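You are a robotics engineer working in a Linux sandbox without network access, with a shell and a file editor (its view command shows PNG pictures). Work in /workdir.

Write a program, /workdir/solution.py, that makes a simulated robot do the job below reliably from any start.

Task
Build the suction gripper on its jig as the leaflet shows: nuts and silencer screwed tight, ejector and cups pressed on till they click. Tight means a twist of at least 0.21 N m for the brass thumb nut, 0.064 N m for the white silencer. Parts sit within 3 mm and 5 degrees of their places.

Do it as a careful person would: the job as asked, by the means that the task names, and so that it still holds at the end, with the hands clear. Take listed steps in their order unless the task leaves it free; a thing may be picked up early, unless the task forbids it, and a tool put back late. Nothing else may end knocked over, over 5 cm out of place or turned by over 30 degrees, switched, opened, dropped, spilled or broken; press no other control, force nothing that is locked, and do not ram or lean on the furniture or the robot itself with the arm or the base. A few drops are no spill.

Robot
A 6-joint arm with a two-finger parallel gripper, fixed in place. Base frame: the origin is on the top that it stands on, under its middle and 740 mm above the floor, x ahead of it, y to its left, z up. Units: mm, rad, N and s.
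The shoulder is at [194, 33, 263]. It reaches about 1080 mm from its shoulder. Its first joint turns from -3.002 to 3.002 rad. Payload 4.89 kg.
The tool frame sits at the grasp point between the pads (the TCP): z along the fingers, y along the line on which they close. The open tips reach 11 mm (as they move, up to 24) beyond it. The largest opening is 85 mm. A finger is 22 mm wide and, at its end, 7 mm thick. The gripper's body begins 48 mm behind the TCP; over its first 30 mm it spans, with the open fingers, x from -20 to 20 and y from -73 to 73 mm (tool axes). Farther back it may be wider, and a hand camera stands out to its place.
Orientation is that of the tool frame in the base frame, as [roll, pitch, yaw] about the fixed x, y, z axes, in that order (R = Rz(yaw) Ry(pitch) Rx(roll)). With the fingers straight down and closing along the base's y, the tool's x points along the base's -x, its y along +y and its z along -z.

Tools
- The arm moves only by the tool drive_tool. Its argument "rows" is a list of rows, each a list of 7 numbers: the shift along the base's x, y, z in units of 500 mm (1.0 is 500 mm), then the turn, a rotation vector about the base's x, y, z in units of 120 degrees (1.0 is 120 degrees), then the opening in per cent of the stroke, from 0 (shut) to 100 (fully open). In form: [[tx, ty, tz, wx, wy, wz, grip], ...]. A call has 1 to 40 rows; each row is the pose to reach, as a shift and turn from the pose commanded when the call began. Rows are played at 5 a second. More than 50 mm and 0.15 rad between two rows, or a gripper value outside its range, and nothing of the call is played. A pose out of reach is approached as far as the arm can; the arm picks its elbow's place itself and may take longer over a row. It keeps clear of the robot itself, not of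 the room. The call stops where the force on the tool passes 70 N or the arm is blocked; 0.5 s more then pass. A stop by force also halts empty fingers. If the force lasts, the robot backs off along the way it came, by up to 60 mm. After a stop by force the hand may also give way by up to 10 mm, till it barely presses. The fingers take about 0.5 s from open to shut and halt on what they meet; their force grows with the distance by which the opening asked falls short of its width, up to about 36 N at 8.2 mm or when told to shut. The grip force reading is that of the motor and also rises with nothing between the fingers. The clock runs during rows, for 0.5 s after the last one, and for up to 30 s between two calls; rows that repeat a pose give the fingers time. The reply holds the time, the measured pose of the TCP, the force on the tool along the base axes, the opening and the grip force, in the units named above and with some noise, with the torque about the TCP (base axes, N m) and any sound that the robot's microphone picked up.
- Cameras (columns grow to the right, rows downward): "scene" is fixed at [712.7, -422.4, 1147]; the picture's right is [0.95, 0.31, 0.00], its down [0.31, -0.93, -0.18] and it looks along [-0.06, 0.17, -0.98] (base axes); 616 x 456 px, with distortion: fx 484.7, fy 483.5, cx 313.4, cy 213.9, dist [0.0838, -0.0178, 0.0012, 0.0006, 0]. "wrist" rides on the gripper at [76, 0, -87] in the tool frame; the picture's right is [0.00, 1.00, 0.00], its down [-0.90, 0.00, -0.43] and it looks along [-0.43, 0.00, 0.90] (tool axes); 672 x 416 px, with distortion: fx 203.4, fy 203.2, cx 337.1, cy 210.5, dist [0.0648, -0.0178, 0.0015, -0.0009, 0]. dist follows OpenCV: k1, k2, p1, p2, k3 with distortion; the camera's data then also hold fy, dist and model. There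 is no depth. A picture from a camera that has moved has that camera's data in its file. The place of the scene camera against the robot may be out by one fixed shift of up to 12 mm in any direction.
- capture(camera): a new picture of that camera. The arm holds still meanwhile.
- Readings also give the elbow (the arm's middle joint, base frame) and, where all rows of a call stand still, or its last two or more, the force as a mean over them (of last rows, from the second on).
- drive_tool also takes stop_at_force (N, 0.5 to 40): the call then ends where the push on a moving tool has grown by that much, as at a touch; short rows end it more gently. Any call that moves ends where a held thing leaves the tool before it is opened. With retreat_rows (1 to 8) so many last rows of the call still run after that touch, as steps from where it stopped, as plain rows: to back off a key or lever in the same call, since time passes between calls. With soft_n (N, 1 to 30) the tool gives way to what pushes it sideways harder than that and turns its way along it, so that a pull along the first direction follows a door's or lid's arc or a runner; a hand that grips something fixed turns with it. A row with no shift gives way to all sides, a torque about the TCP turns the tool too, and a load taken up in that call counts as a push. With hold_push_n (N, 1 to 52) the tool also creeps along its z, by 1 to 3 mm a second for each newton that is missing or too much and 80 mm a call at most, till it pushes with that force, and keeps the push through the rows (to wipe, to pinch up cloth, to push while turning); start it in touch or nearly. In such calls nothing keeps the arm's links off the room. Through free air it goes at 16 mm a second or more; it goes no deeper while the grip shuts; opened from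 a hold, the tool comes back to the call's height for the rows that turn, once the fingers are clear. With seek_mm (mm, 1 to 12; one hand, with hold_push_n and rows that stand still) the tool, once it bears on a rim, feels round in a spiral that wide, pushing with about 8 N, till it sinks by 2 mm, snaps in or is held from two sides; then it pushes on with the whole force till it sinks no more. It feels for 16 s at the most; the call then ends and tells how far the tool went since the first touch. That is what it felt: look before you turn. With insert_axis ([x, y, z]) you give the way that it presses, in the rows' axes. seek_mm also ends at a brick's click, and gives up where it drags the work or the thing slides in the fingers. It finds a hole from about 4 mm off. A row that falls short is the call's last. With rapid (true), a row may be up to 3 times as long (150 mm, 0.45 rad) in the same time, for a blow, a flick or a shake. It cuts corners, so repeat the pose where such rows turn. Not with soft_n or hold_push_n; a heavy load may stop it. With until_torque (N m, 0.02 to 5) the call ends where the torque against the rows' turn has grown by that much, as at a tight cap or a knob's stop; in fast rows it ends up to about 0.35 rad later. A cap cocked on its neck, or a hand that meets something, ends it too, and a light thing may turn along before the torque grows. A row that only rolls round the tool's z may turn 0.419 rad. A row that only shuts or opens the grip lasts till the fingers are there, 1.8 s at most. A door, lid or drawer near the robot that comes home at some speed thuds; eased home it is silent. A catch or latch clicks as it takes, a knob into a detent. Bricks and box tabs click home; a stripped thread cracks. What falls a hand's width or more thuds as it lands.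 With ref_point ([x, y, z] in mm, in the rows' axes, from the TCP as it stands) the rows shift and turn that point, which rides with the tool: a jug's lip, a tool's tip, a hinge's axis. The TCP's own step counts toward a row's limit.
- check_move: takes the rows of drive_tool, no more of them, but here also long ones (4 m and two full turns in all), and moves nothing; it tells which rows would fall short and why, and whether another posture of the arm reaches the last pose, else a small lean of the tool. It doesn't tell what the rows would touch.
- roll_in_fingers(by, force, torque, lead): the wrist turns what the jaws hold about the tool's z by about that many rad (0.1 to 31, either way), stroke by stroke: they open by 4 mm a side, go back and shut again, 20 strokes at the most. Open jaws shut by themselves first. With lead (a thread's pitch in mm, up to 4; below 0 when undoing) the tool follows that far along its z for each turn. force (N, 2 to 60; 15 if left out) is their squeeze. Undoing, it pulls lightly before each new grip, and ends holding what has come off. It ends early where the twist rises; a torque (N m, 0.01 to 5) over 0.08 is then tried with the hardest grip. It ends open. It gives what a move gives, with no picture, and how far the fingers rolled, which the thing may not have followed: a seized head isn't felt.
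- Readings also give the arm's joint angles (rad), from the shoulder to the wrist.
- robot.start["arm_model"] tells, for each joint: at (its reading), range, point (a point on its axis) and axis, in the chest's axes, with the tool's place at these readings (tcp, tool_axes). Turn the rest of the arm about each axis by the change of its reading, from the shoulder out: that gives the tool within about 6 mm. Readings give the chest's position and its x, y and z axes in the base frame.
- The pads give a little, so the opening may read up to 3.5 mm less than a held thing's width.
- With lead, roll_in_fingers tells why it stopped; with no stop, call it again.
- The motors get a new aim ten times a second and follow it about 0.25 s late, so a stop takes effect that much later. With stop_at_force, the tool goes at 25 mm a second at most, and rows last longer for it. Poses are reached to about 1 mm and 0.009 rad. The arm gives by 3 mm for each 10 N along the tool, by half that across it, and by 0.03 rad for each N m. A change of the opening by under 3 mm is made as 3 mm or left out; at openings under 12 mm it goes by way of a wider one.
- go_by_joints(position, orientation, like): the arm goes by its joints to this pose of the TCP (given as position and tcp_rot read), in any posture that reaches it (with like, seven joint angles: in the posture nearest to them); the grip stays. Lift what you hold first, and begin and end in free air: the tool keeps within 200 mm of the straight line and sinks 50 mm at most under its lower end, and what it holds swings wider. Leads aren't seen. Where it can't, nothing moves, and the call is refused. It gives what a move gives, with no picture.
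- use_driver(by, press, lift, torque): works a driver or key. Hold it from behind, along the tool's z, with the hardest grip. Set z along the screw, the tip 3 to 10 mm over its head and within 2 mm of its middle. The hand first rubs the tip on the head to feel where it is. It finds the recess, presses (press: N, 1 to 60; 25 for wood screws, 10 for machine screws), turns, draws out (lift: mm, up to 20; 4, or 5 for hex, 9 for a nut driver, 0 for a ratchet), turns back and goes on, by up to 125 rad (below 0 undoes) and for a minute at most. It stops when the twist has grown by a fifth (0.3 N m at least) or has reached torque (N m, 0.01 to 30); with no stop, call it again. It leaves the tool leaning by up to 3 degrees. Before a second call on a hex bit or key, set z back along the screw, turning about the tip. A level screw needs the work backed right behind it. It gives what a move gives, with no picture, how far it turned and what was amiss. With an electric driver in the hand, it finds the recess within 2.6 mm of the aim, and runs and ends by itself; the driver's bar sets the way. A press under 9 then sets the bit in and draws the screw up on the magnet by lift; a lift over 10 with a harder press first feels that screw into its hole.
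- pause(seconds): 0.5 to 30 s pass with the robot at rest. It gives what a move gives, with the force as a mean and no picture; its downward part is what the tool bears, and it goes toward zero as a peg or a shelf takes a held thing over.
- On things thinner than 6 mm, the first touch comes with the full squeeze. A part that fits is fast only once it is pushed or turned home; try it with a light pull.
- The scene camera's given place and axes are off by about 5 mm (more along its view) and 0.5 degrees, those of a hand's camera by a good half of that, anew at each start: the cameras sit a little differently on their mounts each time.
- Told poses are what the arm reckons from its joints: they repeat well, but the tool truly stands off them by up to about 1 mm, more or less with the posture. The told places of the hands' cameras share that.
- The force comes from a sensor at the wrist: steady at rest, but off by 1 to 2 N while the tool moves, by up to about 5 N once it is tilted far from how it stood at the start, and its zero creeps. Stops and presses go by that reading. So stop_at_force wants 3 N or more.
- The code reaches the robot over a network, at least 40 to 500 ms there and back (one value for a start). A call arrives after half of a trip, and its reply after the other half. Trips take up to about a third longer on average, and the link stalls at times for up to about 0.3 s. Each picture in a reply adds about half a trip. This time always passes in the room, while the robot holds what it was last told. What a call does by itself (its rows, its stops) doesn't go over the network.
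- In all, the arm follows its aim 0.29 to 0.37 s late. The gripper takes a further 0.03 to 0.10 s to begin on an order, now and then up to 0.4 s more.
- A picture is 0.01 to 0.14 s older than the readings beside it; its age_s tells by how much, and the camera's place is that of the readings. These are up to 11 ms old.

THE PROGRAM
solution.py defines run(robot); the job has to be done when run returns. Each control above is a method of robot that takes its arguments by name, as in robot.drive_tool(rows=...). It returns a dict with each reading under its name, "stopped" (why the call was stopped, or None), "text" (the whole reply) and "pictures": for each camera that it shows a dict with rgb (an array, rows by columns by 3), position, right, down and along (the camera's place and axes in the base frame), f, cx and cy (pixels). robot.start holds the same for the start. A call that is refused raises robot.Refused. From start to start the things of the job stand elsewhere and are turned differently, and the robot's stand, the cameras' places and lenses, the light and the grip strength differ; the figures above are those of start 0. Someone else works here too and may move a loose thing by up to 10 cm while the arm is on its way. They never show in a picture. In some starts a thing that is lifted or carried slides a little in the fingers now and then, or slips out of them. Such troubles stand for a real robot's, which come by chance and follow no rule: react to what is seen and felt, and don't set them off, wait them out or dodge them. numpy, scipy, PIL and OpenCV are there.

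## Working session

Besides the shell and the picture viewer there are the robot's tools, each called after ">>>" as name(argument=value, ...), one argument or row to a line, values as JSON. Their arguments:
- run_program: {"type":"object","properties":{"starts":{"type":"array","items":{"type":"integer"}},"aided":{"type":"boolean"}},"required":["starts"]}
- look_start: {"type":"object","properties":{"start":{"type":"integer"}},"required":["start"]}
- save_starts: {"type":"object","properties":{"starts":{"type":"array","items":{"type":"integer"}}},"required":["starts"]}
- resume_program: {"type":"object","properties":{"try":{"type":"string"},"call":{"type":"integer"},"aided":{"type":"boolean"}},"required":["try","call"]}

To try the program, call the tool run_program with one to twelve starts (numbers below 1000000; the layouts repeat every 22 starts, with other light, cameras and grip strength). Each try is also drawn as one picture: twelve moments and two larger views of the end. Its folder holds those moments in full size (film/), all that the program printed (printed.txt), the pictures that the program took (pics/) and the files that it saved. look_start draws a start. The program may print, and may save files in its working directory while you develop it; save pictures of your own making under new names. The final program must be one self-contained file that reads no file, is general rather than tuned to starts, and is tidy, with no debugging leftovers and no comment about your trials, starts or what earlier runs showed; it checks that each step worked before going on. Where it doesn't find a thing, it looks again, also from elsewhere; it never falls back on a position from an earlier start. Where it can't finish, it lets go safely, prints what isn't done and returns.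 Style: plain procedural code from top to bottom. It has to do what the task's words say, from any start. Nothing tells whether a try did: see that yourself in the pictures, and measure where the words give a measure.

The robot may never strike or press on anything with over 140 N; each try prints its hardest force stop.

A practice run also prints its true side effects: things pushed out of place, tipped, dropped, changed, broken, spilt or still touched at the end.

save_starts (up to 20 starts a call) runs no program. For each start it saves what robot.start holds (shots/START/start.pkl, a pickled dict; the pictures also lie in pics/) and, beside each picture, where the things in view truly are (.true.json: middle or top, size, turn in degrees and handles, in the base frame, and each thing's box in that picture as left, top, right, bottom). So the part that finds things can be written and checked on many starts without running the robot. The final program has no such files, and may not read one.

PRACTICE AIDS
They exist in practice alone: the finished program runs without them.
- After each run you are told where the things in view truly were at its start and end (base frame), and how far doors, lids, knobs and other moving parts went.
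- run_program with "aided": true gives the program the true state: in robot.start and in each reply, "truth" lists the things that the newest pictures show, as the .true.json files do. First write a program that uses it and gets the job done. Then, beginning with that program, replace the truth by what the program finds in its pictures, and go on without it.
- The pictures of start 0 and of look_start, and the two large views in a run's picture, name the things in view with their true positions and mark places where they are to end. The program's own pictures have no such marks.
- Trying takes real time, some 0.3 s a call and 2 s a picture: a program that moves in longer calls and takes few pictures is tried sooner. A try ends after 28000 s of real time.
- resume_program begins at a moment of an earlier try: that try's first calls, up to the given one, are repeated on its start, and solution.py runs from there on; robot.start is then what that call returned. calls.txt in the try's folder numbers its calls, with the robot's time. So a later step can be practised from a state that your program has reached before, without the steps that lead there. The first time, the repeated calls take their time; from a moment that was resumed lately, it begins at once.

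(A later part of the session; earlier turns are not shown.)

```bash
cd /workdir; cat src/c_fit.py src/d_find.py; sed -n 1,268p src/d_parts.py | head -c 15800
```

```text
# ---------------------------------------------------------------- pictures and edge fitting

def make_view(picture, tool=None, opening=85.0):
    """A picture with its camera; with the tool's pose given, it is one of the hand camera."""
    axes = np.stack([picture['right'], picture['down'], picture['along']], 1)
    rgb = np.asarray(picture['rgb'], np.float32)
    return {'image': cv2.GaussianBlur(rgb, (0, 0), 0.7), 'told': frame(picture['position'], turn(turn_of(axes))),
            'focal': np.array([picture['f'], picture.get('fy', picture['f'])]),
            'centre': np.array([picture['cx'], picture['cy']]), 'dist': np.array(picture.get('dist', np.zeros(5)), float),
            'tool': tool, 'hand': None if tool is None else hand_shape(opening, False)}


def camera(view):
    return view['told'] if view['tool'] is None else view['told'] @ W['eye']


def project(view, points):
    c = apply(inverse(camera(view)), points)
    xy = np.clip(c[..., :2] / np.maximum(c[..., 2:], 1e-3), -2.0, 2.0)
    x, y = xy[..., 0], xy[..., 1]
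    k1, k2, p1, p2, k3 = view['dist']
    r = np.minimum(x * x + y * y, 3.6)
    gain = 1 + r * (k1 + r * (k2 + r * k3))
    pixels = np.stack([x * gain + 2 * p1 * x * y + p2 * (r + 2 * x * x), y * gain + p1 * (r + 2 * y * y) + 2 * p2 * x * y], -1)
    return np.where((c[..., 2:] > 20) & (r[..., None] < 3.6), pixels * view['focal'] + view['centre'], -99.0)


def rays(view, pixels):
    bent = (np.asarray(pixels, float) - view['centre']) / view['focal']
    k1, k2, p1, p2, k3 = view['dist']
    x, y = bent[..., 0], bent[..., 1]
    for _ in range(8):
        r = np.minimum(x * x + y * y, 3.6)
        gain = 1 + r * (k1 + r * (k2 + r * k3))
        x, y = ((bent[..., 0] - 2 * p1 * x * y - p2 * (r + 2 * x * x)) / gain,
                (bent[..., 1] - p1 * (r + 2 * y * y) - 2 * p2 * x * y) / gain)
    return unit(np.stack([x, y, np.ones_like(x)], -1) @ camera(view)[:3, :3].T)


def at_height(view, pixels, z):
    eye, d = camera(view)[:3, 3], rays(view, pixels)
    return eye + d * ((z - eye[2]) / np.minimum(d[..., 2:], -1e-3))


def in_picture(view, pixels, margin=3):
    rows, columns = view['image'].shape[:2]
    return (pixels >= margin).all(-1) & (pixels < (columns - 1 - margin, rows - 1 - margin)).all(-1)


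def covered(view, points, others=()):
    """Whether the hand or one of the other (shape, pose) pairs hides each point."""
    eye = camera(view)[:3, 3]
    out = np.zeros(len(points), bool)
    for form, pose in list(others) + ([] if view['tool'] is None else [(view['hand'], view['tool'])]):
        back = inverse(pose)
        out |= hidden(form, apply(back, points), apply(back, eye), 0.8 if form is view['hand'] else -0.5)
    return out


def seen_edges(form, pose, view, others=(), pixels_apart=2.0):
    """The shape's visible edge points: in the base frame, in the picture, and their normals there."""
    eye = apply(inverse(pose), camera(view)[:3, 3])
    spacing = pixels_apart * np.linalg.norm(eye - form['middle']) / view['focal'][0]
    points, tangents = outline(form, eye, spacing)
    ahead, points = apply(pose, points + 0.2 * tangents), apply(pose, points)
    pixels = project(view, points)
    along = unit(project(view, ahead) - pixels)
    keep = in_picture(view, pixels) & ~covered(view, points, others)
    return points[keep], pixels[keep], np.stack([-along[keep, 1], along[keep, 0]], 1)


def sample(image, pixels):
    maps = np.ascontiguousarray(pixels, np.float32)
    return cv2.remap(image, maps, None, cv2.INTER_LINEAR, borderMode=cv2.BORDER_REPLICATE)


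def find_edges(view, pixels, normals, spread):
    """For each point the offset along its normal to the likeliest edge, and that edge's strength from 0 to 1."""
    offsets = np.arange(-np.ceil(2 * spread) - 1.5, np.ceil(2 * spread) + 1.6, 0.5)
    line = pixels[:, None] + offsets[:, None] * normals[:, None]
    aside = np.stack([-normals[:, 1], normals[:, 0]], 1)[:, None]
    colour = sum(sample(view['image'], line + k * aside) for k in (-1, 0, 1)) / 3
    slope = np.linalg.norm(colour[:, 2:] - colour[:, :-2], axis=2)
    left, mid, right = slope[:, :-2], slope[:, 1:-1], slope[:, 2:]
    strength = np.where((mid >= left) & (mid > right), mid ** 2 / (mid ** 2 + 6.0 ** 2), 0)
    best = np.argmax(strength * (1 + 0.1 * np.log1p(mid)) * np.exp(-0.5 * (offsets[2:-2] / (spread + 0.5)) ** 2), 1)
    pick = np.arange(len(pixels)), best
    fine = 0.25 * (left[pick] - right[pick]) / np.minimum(left[pick] - 2 * mid[pick] + right[pick], -1e-6)
    return offsets[2:-2][best] + np.clip(fine, -0.3, 0.3), strength[pick]


def edge_terms(form, pose, view, others, spread):
    """Edge points, their pixel offsets, weights, and how many pixels each moves for a mm along each base axis."""
    points, pixels, normals = seen_edges(form, pose, view, others)
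    if not len(points):
        return points, np.zeros(0), np.zeros(0), points
    offset, strength = find_edges(view, pixels, normals, spread)
    rate = np.stack([((project(view, points + 0.1 * e) - pixels) * normals).sum(1) / 0.1 for e in np.eye(3)], 1)
    return points, offset, strength / (1 + (offset / spread) ** 2) ** 2, np.clip(rate, -10, 10)


LYING = (50, 50, 0.3, 0.002, 0.002, 1)  # how freely a fit may shift and turn a thing: along, then about x, y, z
STANDING = (50, 50, 0.3, 0.002, 0.002, 0.002)
LOOSE = (30, 30, 30, 0.6, 0.6, 0.6)
COARSE, FINE = (4, 4, 3, 2, 2, 1.3, 1, 0.8, 0.8), (2, 1.5, 1, 0.8, 0.8)


def fit(form, pose, views, freedom, others=(), spreads=COARSE, axes=np.eye(3)):
    """Draws the shape's edges onto those of the pictures. Gives the pose and the share of edges that match."""
    total, share = np.zeros(6), 0.0
    for spread in spreads:
        pivot = apply(pose, form['middle'])
        points, offset, weight, rate = map(np.concatenate, zip(*[edge_terms(form, pose, v, others, spread) for v in views]))
        if len(points) < 10:
            return pose, 0.0
        share = float(weight.mean())
        rows = np.c_[rate @ axes, np.cross(points - pivot, rate) @ axes]
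        weight = weight / max(spread, 1.0) ** 2
        stiff = 1 / np.square(freedom)
        step = np.linalg.solve(rows.T @ (rows * weight[:, None]) + np.diag(stiff), rows.T @ (weight * offset) - stiff * total)
        total += step
        pose = shifted(turned(pose, axes @ step[3:], pivot), axes @ step[:3])
    return pose, share
# ---------------------------------------------------------------- colours

def ramp(values, none, full):
    return np.clip((values - none) / (full - none), 0, 1)


def filled(layer):
    outlines, _ = cv2.findContours(np.uint8(layer > 0.5), cv2.RETR_EXTERNAL, cv2.CHAIN_APPROX_SIMPLE)
    return np.maximum(layer, cv2.drawContours(np.zeros_like(layer), outlines, -1, 1, cv2.FILLED))


def layers(view):
    """Per pixel: lightness and warmth against the bench's tone, and how well the colour suits each thing."""
    if view.get('tone') is not W['tone']:
        red, green, blue = np.moveaxis(np.log(view['image'] + 10) - W['tone'], 2, 0).astype(np.float32)
        light, warm, yellow = (red + green + blue) / 3, red - blue, green - (red + blue) / 2
        grey = ramp(warm, -0.04, -0.11) * ramp(warm, -0.42, -0.32)
        glare = ramp(view['image'].max(2), 240, 250) * ramp(light, 0.12, 0.22) * ramp(abs(yellow), 0.1, 0.06)
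        gold = ramp(yellow, 0.07, 0.14)
        gold = filled(np.maximum(gold, glare * cv2.dilate(gold, np.ones((31, 31)))))
        view['tone'], view['layers'] = W['tone'], {
            'light': light, 'jig': ramp(warm, -0.05, -0.45) * ramp(warm, -1.0, -0.75), 'nut': gold, 'sleeve': gold, 'cup': ramp(warm, -0.65, -0.9),
            'bench': ramp(abs(warm), 0.1, 0.06) * ramp(abs(yellow), 0.05, 0.03) * ramp(light, -0.8, -0.55),
            'board': ramp(warm, 0.15, 0.28) * ramp(abs(yellow - 0.03), 0.1, 0.06),
            'ejector': ramp(yellow, -0.05, -0.14) * ramp(warm, 0.05, 0.25),
            'rail': np.maximum(grey * ramp(light, -0.1, -0.35), ramp(light, -0.75, -1.05) * ramp(abs(warm), 0.45, 0.3)),
            'spine': np.maximum(grey * ramp(light, -0.8, -0.45), glare),
            'silencer': np.maximum(grey * ramp(light, -0.45, -0.1), glare)}
    return view['layers']


def note_bench_tone(views):
    """Takes the bench's colour from a ring close around the jig."""
    ring = apply(W['jig'], [(x, y, 0) for x in range(-160, 161, 10) for y in range(-130, 131, 10) if abs(x) > 135 or abs(y) > 115])
    ring = ring[[gap(point[None] + UP, room()) > 3 for point in ring]]
    tones = [sample(v['image'], project(v, ring)[None])[0][in_picture(v, project(v, ring)) & ~covered(v, ring, room())] for v in views]
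    tones = np.log(np.concatenate(tones) + 10)
    light = tones.mean(1, keepdims=True)
    W['tone'] = np.percentile(light, 65) + np.median(tones - light, 0)


def clear_sight(view, others, height=11.0):
    """1 for the pixels that see down to that height, 0 where the hand or one of these stands in the way."""
    rows, columns = view['image'].shape[:2]
    pixels = np.stack(np.meshgrid(np.arange(1.5, columns, 4), np.arange(1.5, rows, 4)), -1)
    blind = covered(view, at_height(view, pixels.reshape(-1, 2), height), others).reshape(pixels.shape[:2])
    return cv2.erode(cv2.resize(1 - np.float32(blind), (columns, rows)).round(), np.ones((5, 5)))


# ---------------------------------------------------------------- finding the jig, the board and the leaflet

def top_marks(form, values, step):
    """Points on the shape's top and on the bench around it, each with the value that goes with its height."""
    x, y = [np.arange(step / 2 - reach, reach, step) for reach in step * np.ceil((form['half'][:2] + 20) / step)]
    points = np.stack(np.broadcast_arrays(x[:, None], y, 0.0), -1).reshape(-1, 3)
    expected = np.zeros(len(points))
    for height, value in values:
        inside = distance(form, points * (1, 1, 0) + (height - 0.5) * UP) < 0
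        points[inside, 2], expected[inside] = height, value
    return points, expected


def jig_marks(step):
    return (*top_marks(JIG, ((10, 1.0), (40, 0.45), (56, 0.25)), step), 'jig')


def leaflet_marks():
    """Points on the lowest row of the leaflet's pictures and on the bench before it, with their lightness."""
    x, z = [a.ravel() for a in np.meshgrid(np.arange(-204.0, 205, 12), np.arange(-30.0, 100, 12))]
    dark = (z > 17) & (z < 84) & (abs(x - 99) < 40) | (np.hypot((x + 100) / 40, (z - 46) / 24) < 1)
    return np.where(z[:, None] > 0, apply(LEAFLET_LEAN, np.c_[x, 0 * x, z]), np.c_[x, z, 0 * x]), np.where(dark, -1.0, 0.1 * (z > 0)), 'light'


def likeness(view, marks, places, blur):
    """How well the picture correlates with the marks (points, values, layer) at each place (x, y, yaw)."""
    points, expected, layer = marks
    image, scores = cv2.GaussianBlur(layers(view)[layer], (0, 0), blur), []
    sight = cv2.GaussianBlur(clear_sight(view, ()), (0, 0), blur) ** 4
    for chunk in np.array_split(places, 1 + len(places) // 500):
        spun = (points[:, 0] + 1j * points[:, 1]) * np.exp(1j * chunk[:, 2:]) + chunk[:, :1] + 1j * chunk[:, 1:2]
        pixels = project(view, np.stack(np.broadcast_arrays(spun.real, spun.imag, points[:, 2]), -1))
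        seen = in_picture(view, pixels) * sample(sight, pixels) + 1e-6
        a, b = [c - (seen * c).sum(1, keepdims=True) / seen.sum(1, keepdims=True) for c in (sample(image, pixels), expected)]
        spread = ((seen * a * a).mean(1) + 0.1 * expected.var()) * expected.var()
        scores.append((seen * a * b).mean(1) / np.sqrt(spread))
    return np.concatenate(scores)


def search(views, marks, around, reach, step):
    """The best pose for the marks and its score, within reach (x, y, yaw) of a pose, coarse to fine."""
    best, score = around, 0.0
    for _ in range(3):
        grid = np.stack(np.meshgrid(*[np.arange(-r, r + s / 2, s) for r, s in zip(reach, step)]), -1).reshape(-1, 3)
        places = np.c_[apply(best, grid * (1, 1, 0))[:, :2], yaw_of(best) + grid[:, 2]]
        blurs = [max(0.4 * step[0], 4.0) * v['focal'][0] / np.linalg.norm(camera(v)[:3, 3] - best[:3, 3]) for v in views]
        scores = np.array([likeness(v, marks, places, blur) for v, blur in zip(views, blurs)])
        pick = np.argmax((np.maximum(scores, 0) ** 2).sum(0))
        best, score = flat(places[pick, 0], places[pick, 1], 0, places[pick, 2]), scores[:, pick].max()
        reach, step = np.multiply(step, 4 / 3), np.divide(step, 3)
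    return best, score


def find_jig(views):
    return search(views, jig_marks(26), frame(AHEAD), (550, 800, np.pi / 2), (25, 25, 0.3))


def find_board(views):
    """The board lies beside one short side of the jig."""
    marks = (*top_marks(BOARD, ((8, 1.0),), 20), 'board')
    return max((search(views, marks, W['jig'] @ flat(0, 0, 0, yaw) @ flat(340, 0), (100, 160, 0.3), (20, 20, 0.15))
                for yaw in (0, np.pi)), key=lambda found: found[1])


def find_leaflet(views):
    """The leaflet stands behind one long side of the jig and faces it."""
    return max((search(views, leaflet_marks(), W['jig'] @ flat(0, 0, 0, yaw) @ flat(0, 220), (240, 105, 0.3), (15, 15, 0.1))
                for yaw in (0, np.pi)), key=lambda found: found[1])


def calibrate(views):
    """Finds the jig's pose and, with it, how the hand camera truly sits on its mount. Says whether the views agree."""
    jig, sightings = W['jig'], []
    for view in views:
        pose, share = fit(JIG, jig, [view], (10, 10, 10, 0.03, 0.03, 0.1))
        if share < 0.55 and len(seen_edges(JIG, jig, view)[0]) > 150:
            pose, _ = search([view], jig_marks(10), jig, (32, 32, 0.12), (8, 8, 0.06))
            pose, share = fit(JIG, pose, [view], (10, 10, 10, 0.03, 0.03, 0.1), spreads=(8, 8, 6, 5) + COARSE + FINE)
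        points, pixels, _ = seen_edges(JIG, pose, view, pixels_apart=8)
        if share > 0.5 and len(points) > 35:
            sightings.append((view, apply(inverse(pose), points), pixels))

    def misfit(x):
        W['jig'], W['eye'] = jig @ flat(x[0], x[1], 0, x[2] / 100), frame(x[3:6], turn(x[6:] / 100))
        return np.concatenate([(project(v, apply(W['jig'], p)) - u).ravel() for v, p, u in sightings] + [x[3:6] / 3, x[6:]])

    rest = misfit(least_squares(misfit, np.zeros(9), loss='soft_l1').x)
    return len(sightings) > 2 and np.abs(rest).mean() < 0.5
# ---------------------------------------------------------------- finding the parts

BODIES = {kind: [shape(boxes=SHAPES[kind]['boxes'][:1], step=4)['points']] for kind in ('spine', 'rail', 'ejector')}
BODIES.update({kind: [shape(rounds=SHAPES[kind]['rounds'][a:b], step=3)['points'] for a, b in pieces] for kind, pieces in (
    ('nut', [(1, 2)]), ('silencer', [(0, 1), (1, 3)]), ('sleeve', [(0, 1)]), ('cup', [(0, 1), (1, 4)]))})
TILTS = {'nut': (0.3, 0.81, 1.57, 2.85, np.pi), 'silencer': (np.pi / 2, np.pi), 'sleeve': (0.4, np.pi / 2),
         'cup': (0.45, 0.94, 1.57, 2.2, 2.65, np.pi)}
CELL = 2.5
LEDGES = (40, 56, 70, 82)  # the tops of the jig's blocks, the spine, the rails and the ejector


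def body_points(kind):
    """Points around the bulging pieces of a part that have its own colour."""
    return np.concatenate(BODIES[kind])


def middle_of(thing):
    return apply(thing['pose'], SHAPES[thing['kind']]['middle'])


def floor_under(points):
    """The height of the bench, the jig's plate or the board under each point."""
    floor = np.zeros(points.shape[:-1])
    for form, pose in fixtures():
        _, _, _, top, half_x, half_y = form['boxes'][0]
        floor[(np.abs(apply(inverse(pose), points)[..., :2]) < (half_x, half_y)).all(-1)] = top
    return floor


def on_jig(place, margin):
    return (np.abs(apply(inverse(W['jig']), np.r_[place[:2], 0])[:2]) < JIG['half'][:2] + margin).all()


def lowest(kind, pose):
    return apply(pose, SHAPES[kind]['points'])[:, 2].min()


def resting(kind, place, axes, ledge=0):
    """The part's pose with these axes and its middle over the place, lowered until it touches or is down to the ledge."""
    pose = frame(np.r_[place[:2], 0], axes) @ frame(-SHAPES[kind]['middle'])
    points = apply(pose, SHAPES[kind]['points'][::3])
    return shifted(pose, (np.maximum(floor_under(points), ledge) - points[:, 2]).max() * UP)


def colour_match(kind, pose, views, level=True):
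    """How much better the colour suits the part inside its outline than around it, how well the part is seen,
    and the shift, level or not, that would centre it on the patch of colour."""
    total, weight, pull, stiff = 0.0, 0.0, np.zeros(3), np.diag([0.02, 0.02, 1e6 if level else 0.03])
    points = apply(pose, body_points(kind))
    middle, splits = points.mean(0), np.cumsum([len(piece) for piece in BODIES[kind]])[:-1]
    for view in views:
        pixels = project(view, np.concatenate([points, [middle], middle + np.eye(3)]))
        pixels, rates, framed = pixels[:-4], pixels[-3:] - pixels[-4], in_picture(view, pixels).mean()
        if pixels.min() < -90 or framed < 0.3:
            continue
        size = view['focal'][0] / np.linalg.norm(camera(view)[:3, 3] - middle)
        rim = 2 + int(4 * size)
        (left, top), (right, bottom) = np.maximum(pixels.min(0) - rim - 1, 0).astype(int), (pixels.max(0) + rim + 2).astype(int)
        colour, sight = layers(view)[kind][top:bottom, left:right], view['sight'][top:bottom, left:right]
        mask = np.zeros(colour.shape, np.uint8)
        for piece in np.split(pixels - (left, top), splits):
            cv2.fillConvexPoly(mask, cv2.convexHull(np.int32(8 * piece)), 1, cv2.LINE_8, 3)
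        inside = mask * sight
        around = (cv2.dilate(mask, cv2.getStructuringElement(cv2.MORPH_ELLIPSE, (2 * rim + 1,) * 2)) - mask) * sight
        share = (inside.sum() / (mask.sum() + 1) * framed) ** 2 * size * max(0, unit(camera(view)[:3, 3] - middle)[2])
        total += share * ((colour * inside).sum() / (inside.sum() + 1) - (colour * around).sum() / (around.sum() + 1))
        weight += share
        patch, own = cv2.moments(colour * (inside + around)), cv2.moments(inside)
        if min(patch['m00'], own['m00']) > 3:
            off = [patch[m] / patch['m00'] - own[m] / own['m00'] for m in ('m10', 'm01')]
            pull, stiff = pull + share * rates @ off / size ** 2, stiff + share * rates @ rates.T / size ** 2
    return total / (weight + 0.05), weight, np.clip(np.linalg.solve(stiff, pull), -8, 8)


def colour_spots(kind, views, centre, reach, ledge):
    """Places (x, y, yaw) near the centre where a patch of the part's size and colour is seen from above."""
    body = body_points(kind)
    half, height = np.ptp(body, axis=0)[:2] / 2, 0.6 * body[:, 2].max()
    x, y = [np.arange(-r - half[0], r + half[0], CELL) for r in reach]
    grid = apply(centre, np.stack(np.broadcast_arrays(x, y[:, None], 0.0), -1))
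    grid[..., 2] = np.maximum(floor_under(grid), ledge) + height
    total, weight = np.zeros(grid.shape[:2]), np.full(grid.shape[:2], 0.02)
    for view in views:
        pixels = project(view, grid)
        seen = in_picture(view, pixels) * sample(view['sight'], pixels) * (200 / np.linalg.norm(grid - camera(view)[:3, 3], axis=2)) ** 2
        total, weight = total + seen * sample(layers(view)[kind], pixels), weight + seen
    span = np.arange(-np.ceil(np.hypot(*half) / CELL) - 5, np.ceil(np.hypot(*half) / CELL) + 6) * CELL
    yaws, answers = np.arange(0, np.pi, np.pi if kind in ROUND else 7 / half[0]), []
    for yaw in yaws:
        spun = (span + 1j * span[:, None]) * np.exp(-1j * yaw)
        out = abs(spun) - half[0] if kind in ROUND else np.maximum(abs(spun.real) - half[0], abs(spun.imag) - half[1])
        inside, around = out < 0, (out > 3) & (out < 11)
        answers.append(cv2.filter2D(np.float32(total / weight), -1, np.float32(inside / inside.sum() - around / around.sum())))
    best, spots = np.max(answers, 0), []
    while best.max() > 0.17 and len(spots) < 16:
        at = np.unravel_index(np.argmax(best), best.shape)
        spots.append((*grid[at][:2], yaw_of(centre) + yaws[np.argmax([a[at] for a in answers])]))
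        best[np.linalg.norm(grid - grid[at], axis=2) < 1.6 * half[1]] = 0
    return spots


def ways_to_lie(kind, yaw):
    """Groups of axes that the part may rest with, one group for each tilt, the upright one first."""
    if kind in ROUND:
        return [[np.eye(3)]] + [[turn(t * heading(h)) for h in np.arange(0, 6.2, 0.39 if t < 3 else 7)] for t in TILTS[kind]]
    rolled = [[turn(yaw * UP) @ turn((roll, 0, 0))] for roll in (0, np.pi / 2, -np.pi / 2)]
    return rolled + (kind == 'ejector') * [[turn(h * UP) @ turn((0, np.pi / 2, 0)) for h in np.arange(0, 3.1, 0.39)]]


def by_its_holes(pose, views):
    """The ejector's pose, turned over if the holes say so: its top has one in the middle, its bottom two."""
    evidence = 0.0
    for view, (side, height) in product(views, ((1, 26), (-1, 0))):
        marks = apply(pose, [(x + dx, 0, height) for x in (-21, 0, 21) for dx in (-1.5, 0, 1.5)])
        pixels, to_eye = project(view, marks), camera(view)[:3, 3] - marks[4]
        if in_picture(view, pixels).all() and not covered(view, marks).any():
            light = sample(layers(view)['light'], pixels[None]).reshape(3, 3).mean(1)
            evidence += side * max(0, side * unit(to_eye) @ pose[:3, 2]) ** 2 * (light @ (0.5, -1, 0.5)) / np.linalg.norm(to_eye)
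    return pose if evidence >= 0 else pose @ frame(26 * UP, turn((np.pi, 0, 0)))


def rated(kind, pose, share, views, bonus=1.0):
    colour = colour_match(kind, pose, views)[0]
    return {'kind': kind, 'pose': pose, 'score': bonus * max(colour, 0) * share ** 0.6, 'colour': colour, 'share': share,
            'placed': False, 'high': False}


def toppled(kind, pose):
    return kind in LONG and tilt_of(pose) > 1


def centred(kind, pose, views, ledge):
    """The pose shifted onto its patch of colour: resting on what is under it or, with no ledge, as high as the views say."""
    for _ in range(2 * (kind not in LONG or toppled(kind, pose))):
        pull = colour_match(kind, pose, views, ledge is not None)[2]
        pose = shifted(pose, pull - (kind in LONG) * (pull @ pose[:3, 0]) * pose[:3, 0])
        pose = pose if ledge is None else resting(kind, apply(pose, SHAPES[kind]['middle']), pose[:3, :3], ledge)
    return pose


def by_colour(kind, poses, views):
    return sorted(poses, key=lambda pose: -colour_match(kind, pose, views)[0])


def guesses(kind, spot, views, ledge, level):
    """Poses at the spot that suit the colours: the upright one first, then the best of the other ways to lie."""
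    middle, tried, bound = SHAPES[kind]['middle'], [], ledge if level else None
    for group in ways_to_lie(kind, spot[2]):
        place = apply(centred(kind, resting(kind, spot, group[0], ledge), views, bound), middle)
        poses = [resting(kind, place, axes, ledge) if level else frame(place, axes) @ frame(-middle) for axes in group]
        poses = by_colour(kind, poses, views)[:4] if level else poses
        tried += by_colour(kind, [centred(kind, pose, views, bound) for pose in poses], views)[:2]
        if colour_match(kind, tried[0], views)[0] < 0.1:
            break
    return tried[:1] + by_colour(kind, tried[1:], views)[:5]


def slopes(thing, views):
    """The poses that suit the colours best where a long part leans on something with one end."""
    pose, middle = thing['pose'], middle_of(thing)
    across = unit(np.cross(pose[:3, 0], UP))
    poses = [shifted(turned(pose, pitch * across, middle), rise * UP) for pitch, rise in product(np.arange(-7, 8) * 0.07, range(-21, 22, 7))]
    return by_colour(thing['kind'], poses, views)[:8]


def identify(kind, spot, views, others, ledge):
    """The likeliest pose of a part of this kind at the spot, as a thing with a score."""
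    form, upright, things = SHAPES[kind], resting(kind, spot, turn(spot[2] * UP), ledge), []
    views = sorted(views, key=lambda view: -colour_match(kind, upright, [view])[1])[:3]
    for pose in guesses(kind, spot, views, ledge, level=True):
        pose, _ = fit(form, pose, views, LYING, others, (8, 6, 5, 4) * toppled(kind, pose) + (3, 2, 2, 1.3))
        pose, share = fit(form, resting(kind, apply(pose, form['middle']), pose[:3, :3], ledge), views, LYING, others, (1, 0.8))
        things.append(rated(kind, pose, share, views, 1.0 if things else 1.06 if kind in ROUND else 1.15))
    best = max(things, key=lambda t: t['score'])
    if kind in LONG and best['score'] > 0.15:
        other_way = best['pose'] @ frame(form['boxes'][0, 3] * UP, turn((0, np.pi, 0)))
        poses, reach = ([best['pose'], other_way], 42) if toppled(kind, best['pose']) else ([best['pose']], 18)
        slid = [fit(form, pose @ frame((x, 0, 0)), views, LYING, others, FINE) for pose in poses for x in range(-reach, reach + 1, 4)]
        best = max(best, rated(kind, *max(slid, key=lambda found: found[1]), views, 1.15), key=lambda t: t['score'])
    second_sight = sorted([0] + [colour_match(kind, best['pose'], [view])[1] for view in views])[-2]
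    if second_sight < 0.3 or best['score'] < 0.1:
        return best
    starts, dice = [best['pose']], np.random.default_rng(0)
    if second_sight > 0.45 and best['share'] < 0.6:
        starts += slopes(best, views) if kind in LONG else guesses(kind, (*middle_of(best)[:2], spot[2]), views, ledge, level=False)
    for attempt in range(30):
        if attempt == len(starts):
            if best['share'] > 0.6:
                break
            spin = np.pi * UP if attempt % 6 == 1 else dice.normal(0, 0.3, 3) * (1 if second_sight > 0.45 else UP)
            starts.append(shifted(turned(best['pose'], spin, middle_of(best)), dice.normal(0, 3.5, 3) * (1, 1, 0)))
        pose, share = fit(form, starts[attempt], views, LOOSE if second_sight > 0.45 else LYING, others, (3, 2, 2) + FINE)
        if (borne(kind, pose, others) if ledge else (kind not in ROUND or tilt_of(pose) > 0.12) and abs(lowest(kind, pose) - 5) < 8):
            best = max(best, rated(kind, pose, share, views, 0.92), key=lambda t: t['score'])
    return best


def clearance(kind, pose, others):
    """How far the part is from the others at this pose; below zero where it is sunk in one."""
    return min(gap(apply(pose, SHAPES[kind]['points']), others, enough=100.0),
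               *(gap(apply(place, form['points']), [(SHAPES[kind], pose)], enough=100.0) for form, place in others))


def borne(kind, pose, others):
    return -4.5 < clearance(kind, pose, others) < 3


def still_there(thing, views):
    """Whether the views leave it open that the thing lies where it was last seen."""
    colour, seen, _ = colour_match(thing['kind'], thing['pose'], views)
    return seen < 0.3 or thing['score'] > 0.3 and colour > 0.35 * min(seen, 1)


def scan(views, centre, reach, astray=None):
    """Finds the loose parts within reach (x, y) of a pose anew and gives them. What the views do not show is kept as it was.

    The kind that has gone astray is also looked for on top of the jig and of what is built.
    """
    fixed = [(form, pose) for form, pose in room() if not any(pose is t['pose'] for t in loose())]
    held = [] if W['held'] is None else [W['held']['kind']]
    placed, found, new = [t for t in W['things'] if t['placed']], [], []

    def within(place):
        return (np.abs(apply(inverse(centre), np.r_[place[:2], 0])[:2]) < reach).all()

    for ledge in LEDGES * bool(astray and on_jig(centre[:3, 3], max(reach))) + (0,):
        for view in views:
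            view['sight'] = clear_sight(view, fixed + [(SHAPES[kind], view['tool'] @ W['in_hand']) for kind in held], max(ledge + 1, 11))
        for kind in [astray] if ledge else [kind for kind in COUNTS if sum(t['kind'] == kind for t in placed) < COUNTS[kind]]:
            for spot in colour_spots(kind, views, centre, reach, ledge):
                taken = [(SHAPES[t['kind']], t['pose']) for t in found if t['score'] > 0.3 and t['kind'] not in ROUND]
                if within(spot) and (on_jig(spot, 20) if ledge else gap(np.array([[*spot[:2], 8]]), taken) > 3):
                    thing = dict(identify(kind, spot, views, fixed, ledge), high=ledge > 0)
                    if kind == 'ejector':
                        thing['pose'] = by_its_holes(thing['pose'], views)
                    if share_within(thing, JIG, W['jig']) > 0.4 or ledge and (thing['score'] < 0.25 or not borne(kind, thing['pose'], fixed)):
                        continue
                    if thing['score'] > 0.35 or clearance(kind, thing['pose'], [(JIG, W['jig'])]) > -4.5:
                        found.append(thing)
    kept = [t for t in W['things'] if t['placed'] or t is W['held'] or not within(middle_of(t))
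            or (t['kind'] != astray if t['high'] else still_there(t, views))]
    for thing in sorted(found, key=lambda t: -t['score']):
        surer = [t for t in kept if t is not W['held'] and t['score'] > thing['score'] + 0.2 and overlap(thing, t) and still_there(t, views)]
        if thing['score'] > 0.15 and not surer and not any(overlap(thing, other) for other in new + placed):
            new.append(thing)
    W['things'] = [t for t in kept if t['placed'] or t is W['held'] or not any(overlap(t, other) for other in new)] + new
    return new


def loose(kind=None):
    return [t for t in W['things'] if not t['placed'] and t is not W['held'] and kind in (None, t['kind'])]


def forget(thing):
    W['things'] = [t for t in W['things'] if t is not thing]


def share_within(thing, form, pose):
    """The share of the thing's core that would lie inside this shape."""
    middle = SHAPES[thing['kind']]['middle']
    core = middle + 0.6 * (body_points(thing['kind'])[::4] - middle)
    return (distance(form, apply(inverse(pose) @ thing['pose'], core)) < 0).mean()


def overlap(one, other):
    """Whether two things would fill much of the same space."""
    share = max(share_within(a, SHAPES[b['kind']], b['pose']) for a, b in ((one, other), (other, one)))
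    return share > 0.15 or np.linalg.norm(middle_of(one) - middle_of(other)) < 14
```

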